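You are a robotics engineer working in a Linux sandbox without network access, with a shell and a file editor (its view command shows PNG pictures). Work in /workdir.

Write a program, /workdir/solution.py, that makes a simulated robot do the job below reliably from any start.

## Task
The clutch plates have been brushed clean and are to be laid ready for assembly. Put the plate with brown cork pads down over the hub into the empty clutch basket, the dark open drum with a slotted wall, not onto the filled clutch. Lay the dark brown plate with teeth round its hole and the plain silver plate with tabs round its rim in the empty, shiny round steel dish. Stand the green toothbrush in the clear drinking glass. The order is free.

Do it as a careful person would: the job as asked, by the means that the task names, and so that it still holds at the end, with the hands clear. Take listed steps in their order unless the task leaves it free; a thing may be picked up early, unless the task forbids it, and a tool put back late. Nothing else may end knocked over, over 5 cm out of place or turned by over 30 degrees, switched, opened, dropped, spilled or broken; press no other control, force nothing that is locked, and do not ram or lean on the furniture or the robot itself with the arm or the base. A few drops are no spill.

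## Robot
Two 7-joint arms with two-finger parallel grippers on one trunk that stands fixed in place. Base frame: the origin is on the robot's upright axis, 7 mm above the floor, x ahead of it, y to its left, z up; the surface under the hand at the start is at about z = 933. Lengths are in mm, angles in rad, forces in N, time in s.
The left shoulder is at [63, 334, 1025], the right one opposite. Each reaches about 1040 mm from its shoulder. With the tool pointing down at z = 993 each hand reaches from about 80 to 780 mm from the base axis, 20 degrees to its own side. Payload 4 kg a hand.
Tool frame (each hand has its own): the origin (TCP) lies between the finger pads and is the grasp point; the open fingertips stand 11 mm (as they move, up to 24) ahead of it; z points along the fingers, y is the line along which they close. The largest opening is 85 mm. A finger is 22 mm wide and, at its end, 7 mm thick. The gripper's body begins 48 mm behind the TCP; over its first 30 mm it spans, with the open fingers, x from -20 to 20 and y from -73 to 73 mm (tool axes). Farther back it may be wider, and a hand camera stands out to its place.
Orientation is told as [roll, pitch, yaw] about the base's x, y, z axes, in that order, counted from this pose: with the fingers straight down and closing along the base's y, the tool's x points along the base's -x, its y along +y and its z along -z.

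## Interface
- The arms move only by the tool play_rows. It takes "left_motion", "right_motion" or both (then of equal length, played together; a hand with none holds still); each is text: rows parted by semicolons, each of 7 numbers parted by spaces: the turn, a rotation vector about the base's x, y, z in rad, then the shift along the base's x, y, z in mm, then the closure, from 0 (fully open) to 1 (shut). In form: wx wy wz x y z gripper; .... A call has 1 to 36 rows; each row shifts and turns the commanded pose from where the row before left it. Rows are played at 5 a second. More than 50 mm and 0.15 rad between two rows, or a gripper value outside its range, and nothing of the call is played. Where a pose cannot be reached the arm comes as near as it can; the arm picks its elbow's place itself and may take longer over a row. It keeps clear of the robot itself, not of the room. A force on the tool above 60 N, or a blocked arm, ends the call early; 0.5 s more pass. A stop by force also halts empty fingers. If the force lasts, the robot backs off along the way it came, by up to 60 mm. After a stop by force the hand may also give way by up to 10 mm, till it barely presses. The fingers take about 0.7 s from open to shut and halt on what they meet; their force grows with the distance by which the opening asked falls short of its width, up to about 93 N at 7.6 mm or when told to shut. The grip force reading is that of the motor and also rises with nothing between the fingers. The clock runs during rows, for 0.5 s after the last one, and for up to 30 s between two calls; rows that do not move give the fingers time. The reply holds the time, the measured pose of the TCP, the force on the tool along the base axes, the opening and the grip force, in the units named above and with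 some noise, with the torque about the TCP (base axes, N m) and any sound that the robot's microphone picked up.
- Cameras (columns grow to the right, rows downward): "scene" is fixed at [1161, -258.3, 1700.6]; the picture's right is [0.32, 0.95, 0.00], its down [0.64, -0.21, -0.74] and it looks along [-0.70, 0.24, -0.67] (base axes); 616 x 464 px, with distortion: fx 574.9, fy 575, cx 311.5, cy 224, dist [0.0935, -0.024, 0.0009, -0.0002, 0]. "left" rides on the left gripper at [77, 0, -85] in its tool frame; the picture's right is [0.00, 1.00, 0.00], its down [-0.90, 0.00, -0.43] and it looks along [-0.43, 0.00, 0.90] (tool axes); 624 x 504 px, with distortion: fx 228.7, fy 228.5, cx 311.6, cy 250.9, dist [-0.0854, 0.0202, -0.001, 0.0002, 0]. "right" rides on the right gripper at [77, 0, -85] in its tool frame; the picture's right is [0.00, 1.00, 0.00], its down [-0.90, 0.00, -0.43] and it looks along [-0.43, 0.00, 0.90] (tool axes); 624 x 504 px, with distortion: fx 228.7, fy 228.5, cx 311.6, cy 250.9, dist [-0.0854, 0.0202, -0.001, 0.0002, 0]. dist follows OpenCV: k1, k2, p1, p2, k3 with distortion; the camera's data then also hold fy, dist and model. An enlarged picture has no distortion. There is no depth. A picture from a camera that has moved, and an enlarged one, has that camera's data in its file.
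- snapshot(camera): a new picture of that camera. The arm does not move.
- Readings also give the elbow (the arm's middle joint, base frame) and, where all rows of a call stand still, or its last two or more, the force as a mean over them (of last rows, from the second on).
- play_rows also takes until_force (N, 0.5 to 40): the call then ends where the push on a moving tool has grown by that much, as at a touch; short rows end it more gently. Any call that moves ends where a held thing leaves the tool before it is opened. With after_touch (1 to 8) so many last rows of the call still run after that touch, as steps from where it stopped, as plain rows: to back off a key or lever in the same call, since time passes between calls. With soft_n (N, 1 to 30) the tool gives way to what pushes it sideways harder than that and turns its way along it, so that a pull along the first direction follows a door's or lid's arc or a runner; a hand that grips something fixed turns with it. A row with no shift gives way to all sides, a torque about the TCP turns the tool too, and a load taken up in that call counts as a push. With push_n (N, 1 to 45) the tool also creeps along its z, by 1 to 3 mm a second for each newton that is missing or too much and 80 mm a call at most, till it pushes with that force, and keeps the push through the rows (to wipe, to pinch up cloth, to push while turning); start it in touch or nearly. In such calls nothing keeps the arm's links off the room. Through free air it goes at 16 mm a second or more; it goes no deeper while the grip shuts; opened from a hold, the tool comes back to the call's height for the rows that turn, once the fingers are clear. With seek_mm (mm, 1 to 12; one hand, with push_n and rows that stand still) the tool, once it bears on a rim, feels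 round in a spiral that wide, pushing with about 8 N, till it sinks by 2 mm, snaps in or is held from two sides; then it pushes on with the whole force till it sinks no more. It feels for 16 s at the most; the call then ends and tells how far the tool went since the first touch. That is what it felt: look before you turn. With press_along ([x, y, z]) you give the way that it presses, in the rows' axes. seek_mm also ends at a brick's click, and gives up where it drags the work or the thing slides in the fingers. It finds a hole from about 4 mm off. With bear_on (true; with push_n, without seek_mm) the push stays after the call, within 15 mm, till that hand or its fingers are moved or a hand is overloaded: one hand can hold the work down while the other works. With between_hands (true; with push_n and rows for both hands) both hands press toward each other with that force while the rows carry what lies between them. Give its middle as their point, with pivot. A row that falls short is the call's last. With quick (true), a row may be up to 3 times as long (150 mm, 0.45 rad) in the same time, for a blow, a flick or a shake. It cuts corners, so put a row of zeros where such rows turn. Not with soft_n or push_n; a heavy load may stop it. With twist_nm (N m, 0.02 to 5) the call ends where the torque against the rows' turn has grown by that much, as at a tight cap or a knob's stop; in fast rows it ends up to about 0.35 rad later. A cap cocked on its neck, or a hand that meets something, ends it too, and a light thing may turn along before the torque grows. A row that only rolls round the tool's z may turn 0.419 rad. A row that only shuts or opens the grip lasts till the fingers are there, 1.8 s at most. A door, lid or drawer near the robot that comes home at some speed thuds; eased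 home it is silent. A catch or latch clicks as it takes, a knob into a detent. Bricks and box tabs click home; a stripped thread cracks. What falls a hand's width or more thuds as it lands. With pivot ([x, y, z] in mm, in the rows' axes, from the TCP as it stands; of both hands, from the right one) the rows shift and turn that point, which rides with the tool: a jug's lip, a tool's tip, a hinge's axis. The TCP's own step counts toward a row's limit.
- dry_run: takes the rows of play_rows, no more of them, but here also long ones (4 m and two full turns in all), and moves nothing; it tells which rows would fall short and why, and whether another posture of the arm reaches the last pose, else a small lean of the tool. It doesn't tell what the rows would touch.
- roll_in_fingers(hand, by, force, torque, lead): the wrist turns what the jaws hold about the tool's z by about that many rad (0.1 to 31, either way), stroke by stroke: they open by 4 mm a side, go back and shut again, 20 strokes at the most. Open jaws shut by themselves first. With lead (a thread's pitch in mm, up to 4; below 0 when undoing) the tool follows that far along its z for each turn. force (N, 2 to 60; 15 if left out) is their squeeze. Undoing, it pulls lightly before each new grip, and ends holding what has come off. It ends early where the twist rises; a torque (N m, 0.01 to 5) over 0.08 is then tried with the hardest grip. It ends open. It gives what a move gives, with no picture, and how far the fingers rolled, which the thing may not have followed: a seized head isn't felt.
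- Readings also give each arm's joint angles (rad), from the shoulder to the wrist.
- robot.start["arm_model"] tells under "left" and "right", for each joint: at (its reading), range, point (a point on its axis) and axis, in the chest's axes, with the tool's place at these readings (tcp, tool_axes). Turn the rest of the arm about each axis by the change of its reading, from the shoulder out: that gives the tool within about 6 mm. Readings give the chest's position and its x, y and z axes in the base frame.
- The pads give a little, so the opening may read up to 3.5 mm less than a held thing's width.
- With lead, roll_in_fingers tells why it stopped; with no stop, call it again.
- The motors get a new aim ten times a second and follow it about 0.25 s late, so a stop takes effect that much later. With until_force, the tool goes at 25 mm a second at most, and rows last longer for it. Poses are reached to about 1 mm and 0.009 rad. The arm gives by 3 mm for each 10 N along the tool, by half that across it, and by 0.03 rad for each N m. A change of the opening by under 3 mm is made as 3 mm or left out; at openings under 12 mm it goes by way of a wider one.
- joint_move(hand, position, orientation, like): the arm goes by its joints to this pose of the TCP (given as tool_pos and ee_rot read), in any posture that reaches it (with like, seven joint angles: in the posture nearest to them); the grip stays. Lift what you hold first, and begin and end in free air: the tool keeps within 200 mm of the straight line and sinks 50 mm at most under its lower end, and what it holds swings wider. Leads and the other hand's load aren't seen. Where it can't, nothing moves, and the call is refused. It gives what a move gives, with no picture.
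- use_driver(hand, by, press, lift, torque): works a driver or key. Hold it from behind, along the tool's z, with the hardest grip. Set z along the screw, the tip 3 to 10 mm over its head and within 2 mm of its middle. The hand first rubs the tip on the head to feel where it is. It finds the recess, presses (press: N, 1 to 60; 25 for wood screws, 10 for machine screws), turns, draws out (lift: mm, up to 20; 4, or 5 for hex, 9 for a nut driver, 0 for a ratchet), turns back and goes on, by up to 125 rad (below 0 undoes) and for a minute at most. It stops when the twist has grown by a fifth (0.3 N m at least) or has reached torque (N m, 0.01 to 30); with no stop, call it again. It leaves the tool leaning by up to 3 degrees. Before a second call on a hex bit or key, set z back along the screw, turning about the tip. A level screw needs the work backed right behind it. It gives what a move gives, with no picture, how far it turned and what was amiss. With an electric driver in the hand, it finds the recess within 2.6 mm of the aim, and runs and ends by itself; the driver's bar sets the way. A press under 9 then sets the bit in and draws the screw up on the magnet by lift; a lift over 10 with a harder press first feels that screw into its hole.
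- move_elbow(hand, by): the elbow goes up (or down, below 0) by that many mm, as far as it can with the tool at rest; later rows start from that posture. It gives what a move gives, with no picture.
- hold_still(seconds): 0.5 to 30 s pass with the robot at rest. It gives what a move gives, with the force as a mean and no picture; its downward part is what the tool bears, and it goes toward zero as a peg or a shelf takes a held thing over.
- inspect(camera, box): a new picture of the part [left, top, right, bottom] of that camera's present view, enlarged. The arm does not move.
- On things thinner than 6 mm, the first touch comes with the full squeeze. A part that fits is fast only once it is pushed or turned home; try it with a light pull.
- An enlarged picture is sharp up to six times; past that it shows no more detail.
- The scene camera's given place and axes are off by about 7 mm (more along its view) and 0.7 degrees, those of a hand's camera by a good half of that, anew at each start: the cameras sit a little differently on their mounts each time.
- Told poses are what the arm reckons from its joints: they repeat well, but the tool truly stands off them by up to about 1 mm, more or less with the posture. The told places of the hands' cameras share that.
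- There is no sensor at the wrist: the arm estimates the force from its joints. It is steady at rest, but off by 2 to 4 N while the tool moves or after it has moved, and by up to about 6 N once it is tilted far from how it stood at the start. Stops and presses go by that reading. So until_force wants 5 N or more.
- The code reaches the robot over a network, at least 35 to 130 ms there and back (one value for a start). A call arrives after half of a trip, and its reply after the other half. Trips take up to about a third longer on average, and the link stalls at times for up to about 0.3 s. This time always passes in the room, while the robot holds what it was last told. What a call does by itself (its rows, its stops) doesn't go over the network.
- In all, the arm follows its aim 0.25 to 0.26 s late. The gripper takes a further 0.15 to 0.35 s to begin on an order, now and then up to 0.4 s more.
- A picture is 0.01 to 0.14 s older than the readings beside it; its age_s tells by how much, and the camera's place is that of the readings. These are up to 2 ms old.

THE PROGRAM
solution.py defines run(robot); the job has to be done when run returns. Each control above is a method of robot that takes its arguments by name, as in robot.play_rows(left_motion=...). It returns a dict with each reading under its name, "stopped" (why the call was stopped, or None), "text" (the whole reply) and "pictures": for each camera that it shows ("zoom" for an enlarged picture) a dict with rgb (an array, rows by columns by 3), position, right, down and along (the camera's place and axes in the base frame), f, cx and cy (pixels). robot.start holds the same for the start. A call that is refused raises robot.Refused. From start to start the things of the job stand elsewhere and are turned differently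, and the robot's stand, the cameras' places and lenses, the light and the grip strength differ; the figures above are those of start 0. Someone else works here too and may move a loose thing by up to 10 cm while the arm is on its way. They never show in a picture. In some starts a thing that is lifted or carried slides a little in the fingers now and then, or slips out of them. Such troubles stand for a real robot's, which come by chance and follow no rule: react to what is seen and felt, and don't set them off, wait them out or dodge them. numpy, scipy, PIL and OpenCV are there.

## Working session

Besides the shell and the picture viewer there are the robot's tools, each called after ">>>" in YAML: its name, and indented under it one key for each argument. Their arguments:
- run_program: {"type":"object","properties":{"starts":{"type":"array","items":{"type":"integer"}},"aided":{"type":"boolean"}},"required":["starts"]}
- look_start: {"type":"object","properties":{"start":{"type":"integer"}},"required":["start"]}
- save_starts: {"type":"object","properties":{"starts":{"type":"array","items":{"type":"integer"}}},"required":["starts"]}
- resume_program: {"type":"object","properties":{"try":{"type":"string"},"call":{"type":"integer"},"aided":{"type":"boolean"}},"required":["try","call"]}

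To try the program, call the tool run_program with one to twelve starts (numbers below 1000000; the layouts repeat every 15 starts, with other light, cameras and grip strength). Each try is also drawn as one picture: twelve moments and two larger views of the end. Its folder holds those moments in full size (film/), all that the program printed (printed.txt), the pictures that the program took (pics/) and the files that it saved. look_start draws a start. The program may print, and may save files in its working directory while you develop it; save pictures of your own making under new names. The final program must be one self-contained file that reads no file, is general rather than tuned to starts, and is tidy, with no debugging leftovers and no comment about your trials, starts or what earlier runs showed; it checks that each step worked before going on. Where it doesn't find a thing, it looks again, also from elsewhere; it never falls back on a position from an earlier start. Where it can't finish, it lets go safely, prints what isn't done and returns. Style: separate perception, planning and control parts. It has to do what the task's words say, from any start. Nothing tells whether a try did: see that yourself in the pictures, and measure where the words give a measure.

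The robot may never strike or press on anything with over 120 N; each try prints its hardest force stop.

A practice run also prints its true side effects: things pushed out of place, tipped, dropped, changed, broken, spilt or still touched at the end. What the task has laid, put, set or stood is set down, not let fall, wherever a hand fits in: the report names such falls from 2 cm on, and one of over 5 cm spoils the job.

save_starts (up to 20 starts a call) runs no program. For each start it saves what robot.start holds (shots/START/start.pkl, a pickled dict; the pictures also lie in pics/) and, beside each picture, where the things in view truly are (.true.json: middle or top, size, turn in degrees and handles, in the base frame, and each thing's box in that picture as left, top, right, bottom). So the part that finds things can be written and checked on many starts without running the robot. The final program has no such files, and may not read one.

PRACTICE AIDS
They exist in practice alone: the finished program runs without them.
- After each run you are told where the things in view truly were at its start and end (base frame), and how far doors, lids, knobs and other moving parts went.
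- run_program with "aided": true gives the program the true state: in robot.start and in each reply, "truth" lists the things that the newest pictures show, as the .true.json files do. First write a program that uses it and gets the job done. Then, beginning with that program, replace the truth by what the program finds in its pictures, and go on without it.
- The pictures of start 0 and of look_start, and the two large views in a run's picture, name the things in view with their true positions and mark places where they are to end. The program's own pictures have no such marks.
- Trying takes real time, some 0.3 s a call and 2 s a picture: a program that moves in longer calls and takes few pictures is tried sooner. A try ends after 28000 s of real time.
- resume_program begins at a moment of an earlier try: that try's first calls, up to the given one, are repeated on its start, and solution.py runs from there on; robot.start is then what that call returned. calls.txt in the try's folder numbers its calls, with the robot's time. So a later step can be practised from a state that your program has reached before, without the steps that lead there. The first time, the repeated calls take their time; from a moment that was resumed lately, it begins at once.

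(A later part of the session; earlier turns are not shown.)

```bash
cd /workdir && ls runs/011_start5 && wc -l runs/011_*/debug.txt && cut -c1-210 runs/011_start5/debug.txt | head -120
```

```text
calls.txt
debug.txt
film
film.png
log.pkl
pics
printed.txt
solution.py
   342 runs/011_start1/debug.txt
   263 runs/011_start12/debug.txt
   188 runs/011_start2/debug.txt
   307 runs/011_start4/debug.txt
   158 runs/011_start5/debug.txt
   357 runs/011_start7/debug.txt
  1615 total
 10.8 #4   recognise [scan] sup 1.00 vis 1.00 toothbrush [323.3  83.  938. ] y-77.4 t0.0 s1.000 ERR [ -0.7  -2.  -10. ] y-0.4 T0
 10.8 #5   recognise [scan] sup 1.00 vis 1.00 tabbed plate [ 476.   230.2 1001.2] y23.7 t0.0 s1.000 ERR [-2.  -0.8  3.2] y-0.3 T0
 10.8 #6   recognise [scan] sup 0.76 vis 1.00 glass [473.2 106.7 969. ] y0.0 t0.0 s1.000 ERR [141.2 454.7  21. ] y-0.0 T0
 10.8 #6   recognise [scan] NONE cork plate [520.6  50.6 969.3] y0.0 t0.0 s1.000 ERR [-214.4 -168.4   21.3] y-22.0 T0
 10.8 #6   recognise [scan] NONE cork plate [507.5  66.1 994.3] y0.0 t0.0 s1.000 ERR [-227.5 -152.9   46.3] y-22.0 T0
 10.8 #6   recognise [scan] NONE cork plate [ 494.5   81.5 1019.3] y0.0 t0.0 s1.000 ERR [-240.5 -137.5   71.3] y-22.0 T0
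 10.8 #6   recognise [scan] NONE tabbed plate [520.6  50.6 969.3] y0.0 t0.0 s1.000 ERR [  42.6 -180.4  -28.7] y-24.0 T0
 10.8 #6   recognise [scan] NONE tabbed plate [507.5  66.1 994.3] y0.0 t0.0 s1.000 ERR [  29.5 -164.9   -3.7] y-24.0 T0
 10.8 #6   recognise [scan] NONE tabbed plate [ 494.5   81.5 1019.3] y0.0 t0.0 s1.000 ERR [  16.5 -149.5   21.3] y-24.0 T0
 10.8 #6   recognise [scan] NONE toothed plate [520.6  50.6 969.3] y0.0 t0.0 s1.000 ERR [ 94.6 187.6 -23.7] y6.0 T0
 10.8 #6   recognise [scan] NONE toothed plate [507.5  66.1 994.3] y0.0 t0.0 s1.000 ERR [ 81.5 203.1   1.3] y6.0 T0
 10.8 #6   recognise [scan] NONE toothed plate [ 494.5   81.5 1019.3] y0.0 t0.0 s1.000 ERR [ 68.5 218.5  26.3] y6.0 T0
 10.8 #6   recognise [scan] NONE clutch basket [520.6  50.6 969.3] y0.0 t0.0 s1.000 ERR [ 2.6 -3.4 21.3] y-24.0 T0
 10.8 #6   recognise [scan] NONE clutch basket [507.5  66.1 994.3] y0.0 t0.0 s1.000 ERR [-10.5  12.1  46.3] y-24.0 T0
 10.8 #6   recognise [scan] NONE clutch basket [ 494.5   81.5 1019.3] y0.0 t0.0 s1.000 ERR [-23.5  27.5  71.3] y-24.0 T0
 25.4 #9   recognise [scan] sup 1.00 vis 1.00 cork plate [739.  217.3 932.5] y21.9 t0.0 s1.000 ERR [  4.   -1.7 -15.5] y-0.1 T0
 25.4 #10   recognise [scan] sup 0.95 vis 1.00 clutch basket [512.4  41.6 927.5] y23.7 t0.0 s1.000 ERR [ -5.6 -12.4 -20.5] y-0.3 T0
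 32.9 #13   recognise [scan] sup 1.00 vis 1.00 steel dish [672.3  -4.8 950.9] y0.0 t0.0 s1.000 ERR [-0.7 -0.8  2.9] y0.0 T0
 32.9 #13   recognise [scan] NONE cork plate [684.   -8.  952.1] y0.0 t0.0 s1.000 ERR [ -51.  -227.     4.1] y-22.0 T0
 32.9 #13   recognise [scan] NONE cork plate [676.5  -6.  977.1] y0.0 t0.0 s1.000 ERR [ -58.5 -225.    29.1] y-22.0 T0
 32.9 #13   recognise [scan] NONE cork plate [ 669.    -4.  1002.1] y0.0 t0.0 s1.000 ERR [ -66.  -223.    54.1] y-22.0 T0
 32.9 #13   recognise [scan] NONE tabbed plate [684.   -8.  952.1] y0.0 t0.0 s1.000 ERR [ 206.  -239.   -45.9] y-24.0 T0
 32.9 #13   recognise [scan] NONE tabbed plate [676.5  -6.  977.1] y0.0 t0.0 s1.000 ERR [ 198.5 -237.   -20.9] y-24.0 T0
 32.9 #13   recognise [scan] NONE tabbed plate [ 669.    -4.  1002.1] y0.0 t0.0 s1.000 ERR [ 191.  -235.     4.1] y-24.0 T0
 32.9 #13   recognise [scan] NONE toothed plate [684.   -8.  952.1] y0.0 t0.0 s1.000 ERR [258.  129.  -40.9] y6.0 T0
 32.9 #13   recognise [scan] NONE toothed plate [676.5  -6.  977.1] y0.0 t0.0 s1.000 ERR [250.5 131.  -15.9] y6.0 T0
 32.9 #13   recognise [scan] NONE toothed plate [ 669.    -4.  1002.1] y0.0 t0.0 s1.000 ERR [243.  133.    9.1] y6.0 T0
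 32.9 #13   recognise [scan] NONE clutch basket [684.   -8.  952.1] y0.0 t0.0 s1.000 ERR [166.  -62.    4.1] y-24.0 T0
 32.9 #13   recognise [scan] NONE clutch basket [676.5  -6.  977.1] y0.0 t0.0 s1.000 ERR [158.5 -60.   29.1] y-24.0 T0
 32.9 #13   recognise [scan] NONE clutch basket [ 669.    -4.  1002.1] y0.0 t0.0 s1.000 ERR [151.  -58.   54.1] y-24.0 T0
 40.0 #16   recognise [scan] sup 0.93 vis 1.00 toothed plate [ 426.2 -138.2  991. ] y-6.4 t0.0 s1.000 ERR [ 0.2 -1.2 -2. ] y-0.4 T0
 44.5 #18   recognise [sight] sup 0.99 vis 1.00 clutch basket [519.2  53.9 941. ] y23.7 t0.0 s0.973 ERR [ 1.2 -0.1 -7. ] y-0.3 T0
 47.7 #20   recognise [sight] sup 0.92 vis 1.00 clutch basket [522.8  53.5 943.1] y23.7 t0.0 s0.973 ERR [ 4.8 -0.5 -4.9] y-0.3 T0
 51.5 #22   recognise [sight] sup 0.98 vis 1.00 clutch basket [518.3  53.2 939.1] y23.7 t0.0 s0.973 ERR [ 0.3 -0.8 -8.9] y-0.3 T0
 55.2 #24   recognise [sight] sup 0.92 vis 1.00 clutch basket [519.4  47.8 941.6] y23.6 t0.0 s0.973 ERR [ 1.4 -6.2 -6.4] y-0.4 T0
 58.3 #26   recognise [sight] sup 0.98 vis 1.00 clutch basket [517.1  53.3 941. ] y23.7 t0.0 s0.973 ERR [-0.9 -0.7 -7. ] y-0.3 T0
 58.3 #26 level clutch basket [518.   53.8 948.1] y23.5 t0.0 s0.950 ERR [-0.  -0.2  0.1] y-0.5 T0 [(array([-0.4,  1.4, -1.4]), array([ 0.1, -1.6,  1.7]))]
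 62.1 #28   recognise [sight] sup 1.00 vis 1.00 steel dish [672.6  -3.8 942.2] y0.0 t0.0 s1.038 ERR [-0.4  0.2 -5.8] y0.0 T0
 64.9 #30   recognise [sight] sup 1.00 vis 1.00 tabbed plate [ 477.2  230.6 1001.3] y23.5 t0.0 s1.000 ERR [-0.8 -0.4  3.3] y-0.5 T0
 64.9 #31  block [505.3 246.5 948.1] 84 [77.2 67.2 53.2] [([508.0, 236.0, 973.0], -96.0)]
 72.8 #34   recognise [pick] sup 0.97 vis 0.63 tabbed plate [ 478.   231.1 1000.2] y23.5 t0.0 s1.000 ERR [0.  0.1 2.2] y-0.5 T0
 77.7 #37  touch left pitch 55 tabbed plate [477.2 230.5 997.4] y23.5 t0.0 s1.019 ERR [-0.8 -0.5  0.4] y-0.5 T0
 81.4 #40   follow [check_load] sup 0.99 vis 0.55 tabbed plate [ 477.3  230.3 1007.5] y22.1 t0.2 s1.019 ERR [-0.7  0.3  0.5] y0.1 T0
 81.4 #40 picked gap 21.2 force 38.2
 85.0 #42   follow [check_load] sup 0.88 vis 0.53 tabbed plate [ 656.8   22.4 1039.2] y59.9 t0.4 s1.019 ERR [-0.2  0.4  0.2] y-0.1 T0
 85.0 #42   follow_goal [check_load] sup 1.00 vis 0.37 steel dish [672.9  -4.5 948.1] y0.0 t0.0 s1.013 ERR [-0.1 -0.5  0.1] y0.0 T0
 88.8 #44   follow [check_load] sup 0.92 vis 0.53 tabbed plate [671.8  -5.  997.7] y59.9 t0.5 s1.019 ERR [-0.2 -0.   0.7] y-0.1 T0
 88.8 #44   follow_goal [check_load] sup 1.00 vis 0.59 steel dish [672.4  -4.6 948.1] y0.0 t0.0 s1.013 ERR [-0.6 -0.6  0.1] y0.0 T0
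 90.5 #45 let go [('tabb', [673, -5, 962], 0), ('toot', [426, -137, 993], 0), ('cork', [735, 219, 949], 0), ('toot', [324, 85, 955], 0)]
 95.2 #48   recognise [sight] sup 1.00 vis 1.00 steel dish [672.9  -4.  934.2] y0.0 t0.0 s1.013 ERR [ -0.1  -0.  -13.8] y0.0 T0
 95.2 #49   recognise [in_place] sup 1.00 vis 1.00 tabbed plate [672.8  -4.6 961.4] y-0.3 t0.2 s1.019 ERR [-0.2  0.4 -0.6] y-0.3 T0
 97.2 #51   recognise [sight] sup 1.00 vis 1.00 steel dish [672.5  -3.9 948.1] y0.0 t0.0 s0.958 ERR [-0.5  0.1  0.1] y0.0 T0
 99.8 #53   recognise [sight] sup 1.00 vis 1.00 toothed plate [ 426.  -137.1  992.7] y-6.5 t0.0 s1.000 ERR [-0.  -0.1 -0.3] y-0.5 T0
 99.8 #54  block [ 428.5 -137.4  948.1] 84 [46.  81.  44.6] [([426.0, -137.0, 970.0], -6.0)]
107.1 #57   recognise [pick] sup 0.96 vis 0.62 toothed plate [ 426.2 -136.9  993.2] y-6.5 t0.0 s1.000 ERR [0.2 0.1 0.2] y-0.5 T0
112.3 #61  touch left pitch 55 toothed plate [ 426.3 -137.3  992. ] y-6.5 t0.0 s1.008 ERR [ 0.3 -0.3  0. ] y-0.5 T0
114.0 #62   ! play_rows stopped in row 3 (left hand): the held thing left the tool; the commanded pose is now the measured one [("left joints allow a turn about the tool's z of", '[1.047, -5.236]'), ('stopped i
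114.0 #62 PRINT toothed plate: stopped in row 3 (left hand): the held thing left the tool; the commanded pose is now the measured one
120.5 #65   recognise [sight] sup 1.00 vis 1.00 steel dish [672.2  -3.8 961.5] y0.0 t0.0 s0.958 ERR [-0.8  0.2 13.5] y0.0 T0
123.1 #67   recognise [sight] sup 1.00 vis 1.00 toothed plate [ 427.1 -139.1  992.8] y-4.5 t0.0 s1.000 ERR [ 0.1 -0.1 -0.2] y-0.5 T0
123.1 #68  block [ 427.3 -136.6  948.1] 84 [46.  81.  44.7] [([426.0, -137.0, 970.0], -6.0)]
130.4 #71   recognise [pick] sup 0.95 vis 0.64 toothed plate [ 427.6 -139.   993.4] y-4.6 t0.0 s1.000 ERR [ 0.6 -0.   0.4] y-0.6 T0
135.8 #75  touch left pitch 55 toothed plate [ 427.7 -139.4  992.3] y-4.6 t0.0 s1.007 ERR [ 0.7 -0.4  0.3] y-0.6 T0
138.8 #77 PRINT toothed plate: the toothed plate is not in the fingers
140.4 #78 let go [('tabb', [673, -5, 962], 0), ('toot', [427, -142, 993], 0), ('cork', [735, 219, 949], 0), ('toot', [324, 85, 955], 0)]
146.9 #81   recognise [sight] sup 1.00 vis 1.00 steel dish [672.5  -4.1 934.1] y0.0 t0.0 s1.014 ERR [ -0.5  -0.1 -13.9] y0.0 T0
149.5 #83   recognise [sight] sup 1.00 vis 1.00 toothed plate [ 426.4 -142.3  991.2] y-4.9 t0.0 s1.007 ERR [-0.6 -0.3 -1.8] y0.1 T0
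149.5 #84  block [ 426.8 -138.6  948.1] 84 [47.2 81.  43.1] [([427.0, -138.0, 970.0], -6.0)]
156.5 #87   recognise [pick] sup 0.98 vis 0.62 toothed plate [ 426.1 -142.7  991.8] y-4.9 t0.0 s1.007 ERR [-0.9 -0.7 -1.2] y0.1 T0
161.6 #91  touch left pitch 55 toothed plate [ 426.2 -142.7  992. ] y-4.9 t0.0 s1.006 ERR [-0.8 -0.7  0. ] y0.1 T0
165.0 #94   follow [check_load] sup 0.85 vis 0.52 toothed plate [ 426.5 -142.8 1002. ] y-5.6 t0.6 s1.006 ERR [-0.5  0.2  0. ] y-0.6 T0
165.0 #94 picked gap 24.8 force 38.0
169.4 #95   ! play_rows stopped in row 14 (left hand): the held thing left the tool; the commanded pose is now the measured one [("left joints allow a turn about the tool's z of", '[1.396, -4.712]'), ('stopped 
169.4 #95 PRINT toothed plate: stopped in row 14 (left hand): the held thing left the tool; the commanded pose is now the measured one
171.1 #96 let go [('tabb', [674, -6, 962], 0), ('toot', [671, 1, 964], 0), ('cork', [735, 219, 949], 0), ('toot', [324, 85, 955], 0)]
175.9 #99   recognise [sight] sup 1.00 vis 1.00 steel dish [671.7  -3.8 947.7] y0.0 t0.0 s0.958 ERR [-0.3  0.2 -0.3] y0.0 T0
175.9 #100   recognise [in_place] sup 0.96 vis 1.00 toothed plate [670.6   1.  961.8] y0.8 t0.3 s1.006 ERR [-0.4  0.  -1.2] y-0.2 T0
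178.4 #102   recognise [sight] sup 0.99 vis 1.00 clutch basket [517.8  53.9 948. ] y23.5 t0.0 s0.950 ERR [-0.2 -0.1  0. ] y-0.5 T0
181.3 #104   recognise [sight] sup 1.00 vis 1.00 cork plate [734.9 219.3 940.9] y21.6 t0.0 s1.000 ERR [-0.1  0.3 -7.1] y-0.4 T0
181.3 #104 PRINT cork plate: there is no room to grip the cork plate
190.4 #107   recognise [sight] sup 0.98 vis 1.00 clutch basket [520.   57.7 946.6] y23.5 t0.0 s0.950 ERR [ 2.   3.7 -1.4] y-0.5 T0
193.3 #109   recognise [sight] sup 0.93 vis 1.00 clutch basket [522.2  56.2 949.3] y23.6 t0.0 s0.950 ERR [4.2 2.2 1.3] y-0.4 T0
196.9 #111   recognise [sight] sup 0.98 vis 1.00 clutch basket [523.1  53.5 946. ] y23.5 t0.0 s0.950 ERR [ 5.1 -0.5 -2. ] y-0.5 T0
200.1 #113   recognise [sight] sup 0.92 vis 1.00 clutch basket [521.9  50.7 949.4] y23.5 t0.0 s0.950 ERR [ 3.9 -3.3  1.4] y-0.5 T0
203.3 #115   recognise [sight] sup 0.99 vis 1.00 clutch basket [520.   49.3 946.6] y23.5 t0.0 s0.950 ERR [ 2.  -4.7 -1.4] y-0.5 T0
203.3 #115 level clutch basket [518.4  53.6 948.3] y23.6 t0.0 s0.944 ERR [ 0.4 -0.4  0.3] y-0.4 T0 [(array([-0.4,  1.4, -1.4]), array([ 0.1, -1.6,  1.7])), (array([-3.1,  2.7,  0.4]), array([-2. ,  0.5, -0.6]))
206.6 #117   recognise [sight] sup 0.99 vis 1.00 clutch basket [518.4  53.7 948.3] y23.6 t0.0 s0.944 ERR [ 0.4 -0.3  0.3] y-0.4 T0
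210.8 #119   recognise [sight] sup 1.00 vis 1.00 cork plate [737.1 220.5 940. ] y21.8 t0.0 s1.000 ERR [ 2.1  1.5 -8. ] y-0.2 T0
216.5 #122   recognise [pick] sup 1.00 vis 0.62 cork plate [736.1 220.8 941.7] y21.8 t0.0 s1.000 ERR [ 1.1  1.8 -6.3] y-0.2 T0
225.8 #130  touch right pitch 45 cork plate [736.  219.3 947.2] y21.8 t0.0 s0.964 ERR [ 1.   0.3 -0.8] y-0.2 T0
229.5 #133   follow [check_load] sup 1.00 vis 0.58 cork plate [737.1 216.6 956.5] y21.8 t0.5 s0.964 ERR [ 1.1 -0.4 -0.5] y-0.2 T0
229.5 #133 picked gap 20.4 force 39.8
231.0 #134   ! play_rows stopped in row 5 (right hand): the held thing left the tool; the commanded pose is now the measured one [("right joints allow a turn about the tool's z of", '[2.967, -3.491]'), ('stoppe
231.0 #134 PRINT cork plate: stopped in row 5 (right hand): the held thing left the tool; the commanded pose is now the measured one
232.4 #135 let go [('tabb', [674, -6, 962], 0), ('toot', [671, 1, 964], 0), ('cork', [737, 216, 949], 0), ('toot', [324, 85, 955], 0)]
237.8 #138   recognise [sight] sup 0.98 vis 1.00 clutch basket [518.5  53.7 948.4] y23.6 t0.0 s0.944 ERR [ 0.5 -0.3  0.4] y-0.4 T0
240.5 #140   recognise [sight] sup 1.00 vis 1.00 cork plate [737.3 216.1 947.9] y21.3 t0.0 s0.964 ERR [ 0.3  0.1 -0.1] y0.3 T0
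246.1 #143   recognise [pick] sup 1.00 vis 0.66 cork plate [737.6 215.8 946.9] y21.3 t0.0 s0.964 ERR [ 0.6 -0.2 -1.1] y0.3 T0
251.3 #147  touch right pitch 45 cork plate [737.6 215.7 947.3] y21.3 t0.0 s0.961 ERR [ 0.6 -0.3 -0.7] y0.3 T0
255.3 #150   follow [check_load] sup 1.00 vis 0.59 cork plate [737.3 215.4 957.1] y21.3 t0.5 s0.961 ERR [ 0.3 -0.6  0.1] y0.3 T0
255.3 #150 picked gap 20.4 force 39.7
259.4 #151   ! play_rows stopped in row 17 (right hand): the held thing left the tool; the commanded pose is now the measured one [("right joints allow a turn about the tool's z of", '[4.887, -2.793]'), ('heard
259.4 #151 PRINT cork plate: stopped in row 17 (right hand): the held thing left the tool; the commanded pose is now the measured one
261.0 #152 let go [('tabb', [674, -6, 962], 0), ('toot', [671, 1, 964], 0), ('cork', [518, 55, 952], 0), ('toot', [324, 85, 955], 0)]
265.8 #155   recognise [sight] sup 0.99 vis 1.00 clutch basket [518.6  53.5 948.2] y23.6 t0.0 s0.945 ERR [ 0.6 -0.5  0.2] y-0.4 T0
265.8 #156   recognise [in_place] sup 0.89 vis 1.00 cork plate [518.9  54.4 950.4] y23.0 t0.4 s0.961 ERR [ 0.9 -0.6  0.4] y0.0 T0
268.5 #158   recognise [sight] NONE glass [485.1  92.6 948.3] y0.0 t0.0 s1.090 ERR [153.1 440.6   0.3] y-0.0 T0
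270.4 #161   recognise [scan] sup 0.81 vis 1.00 glass [503.5  52.9 940.8] y0.0 t0.0 s1.090 ERR [171.5 400.9  -7.2] y-0.0 T0
270.4 #161   recognise [scan] sup 0.86 vis 1.00 cork plate [521.9  54.7 936.2] y23.1 t0.0 s1.000 ERR [  3.9  -0.3 -13.8] y0.1 T0
270.4 #162   recognise [scan] NONE glass [631.5   8.3 925.2] y0.0 t0.0 s1.090 ERR [299.5 356.3 -22.8] y-0.0 T0
270.4 #163   recognise [scan] sup 0.69 vis 1.00 glass [596.2  13.8 980.3] y0.0 t0.0 s1.090 ERR [264.2 361.8  32.3] y-0.0 T0
270.4 #163   recognise [scan] NONE cork plate [660.6  -1.1 968.3] y0.0 t0.0 s1.000 ERR [142.6 -56.1  18.3] y-23.0 T0
270.4 #163   recognise [scan] NONE cork plate [645.    2.5 993.3] y0.0 t0.0 s1.000 ERR [127.  -52.5  43.3] y-23.0 T0
270.4 #163   recognise [scan] NONE cork plate [ 629.3    6.1 1018.3] y0.0 t0.0 s1.000 ERR [111.3 -48.9  68.3] y-23.0 T0
270.4 #163   recognise [scan] NONE tabbed plate [660.6  -1.1 968.3] y0.0 t0.0 s1.000 ERR [-13.4   4.9   6.3] y-1.0 T0
270.4 #163   recognise [scan] NONE tabbed plate [645.    2.5 993.3] y0.0 t0.0 s1.000 ERR [-29.    8.5  31.3] y-1.0 T0
270.4 #163   recognise [scan] NONE tabbed plate [ 629.3    6.1 1018.3] y0.0 t0.0 s1.000 ERR [-44.7  12.1  56.3] y-1.0 T0
270.4 #163   recognise [scan] sup 0.92 vis 1.00 toothed plate [671.7   0.9 962.8] y0.8 t0.0 s1.000 ERR [ 0.7 -0.1 -0.2] y-0.2 T0
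276.3 #166   recognise [scan] sup 0.68 vis 1.00 glass [481.5  85.4 935.4] y0.0 t0.0 s1.090 ERR [149.5 433.4 -12.6] y-0.0 T0
276.3 #166   recognise [scan] sup 0.67 vis 1.00 cork plate [524.3  49.5 936.3] y23.1 t0.0 s1.000 ERR [  6.3  -5.5 -13.7] y0.1 T0
```

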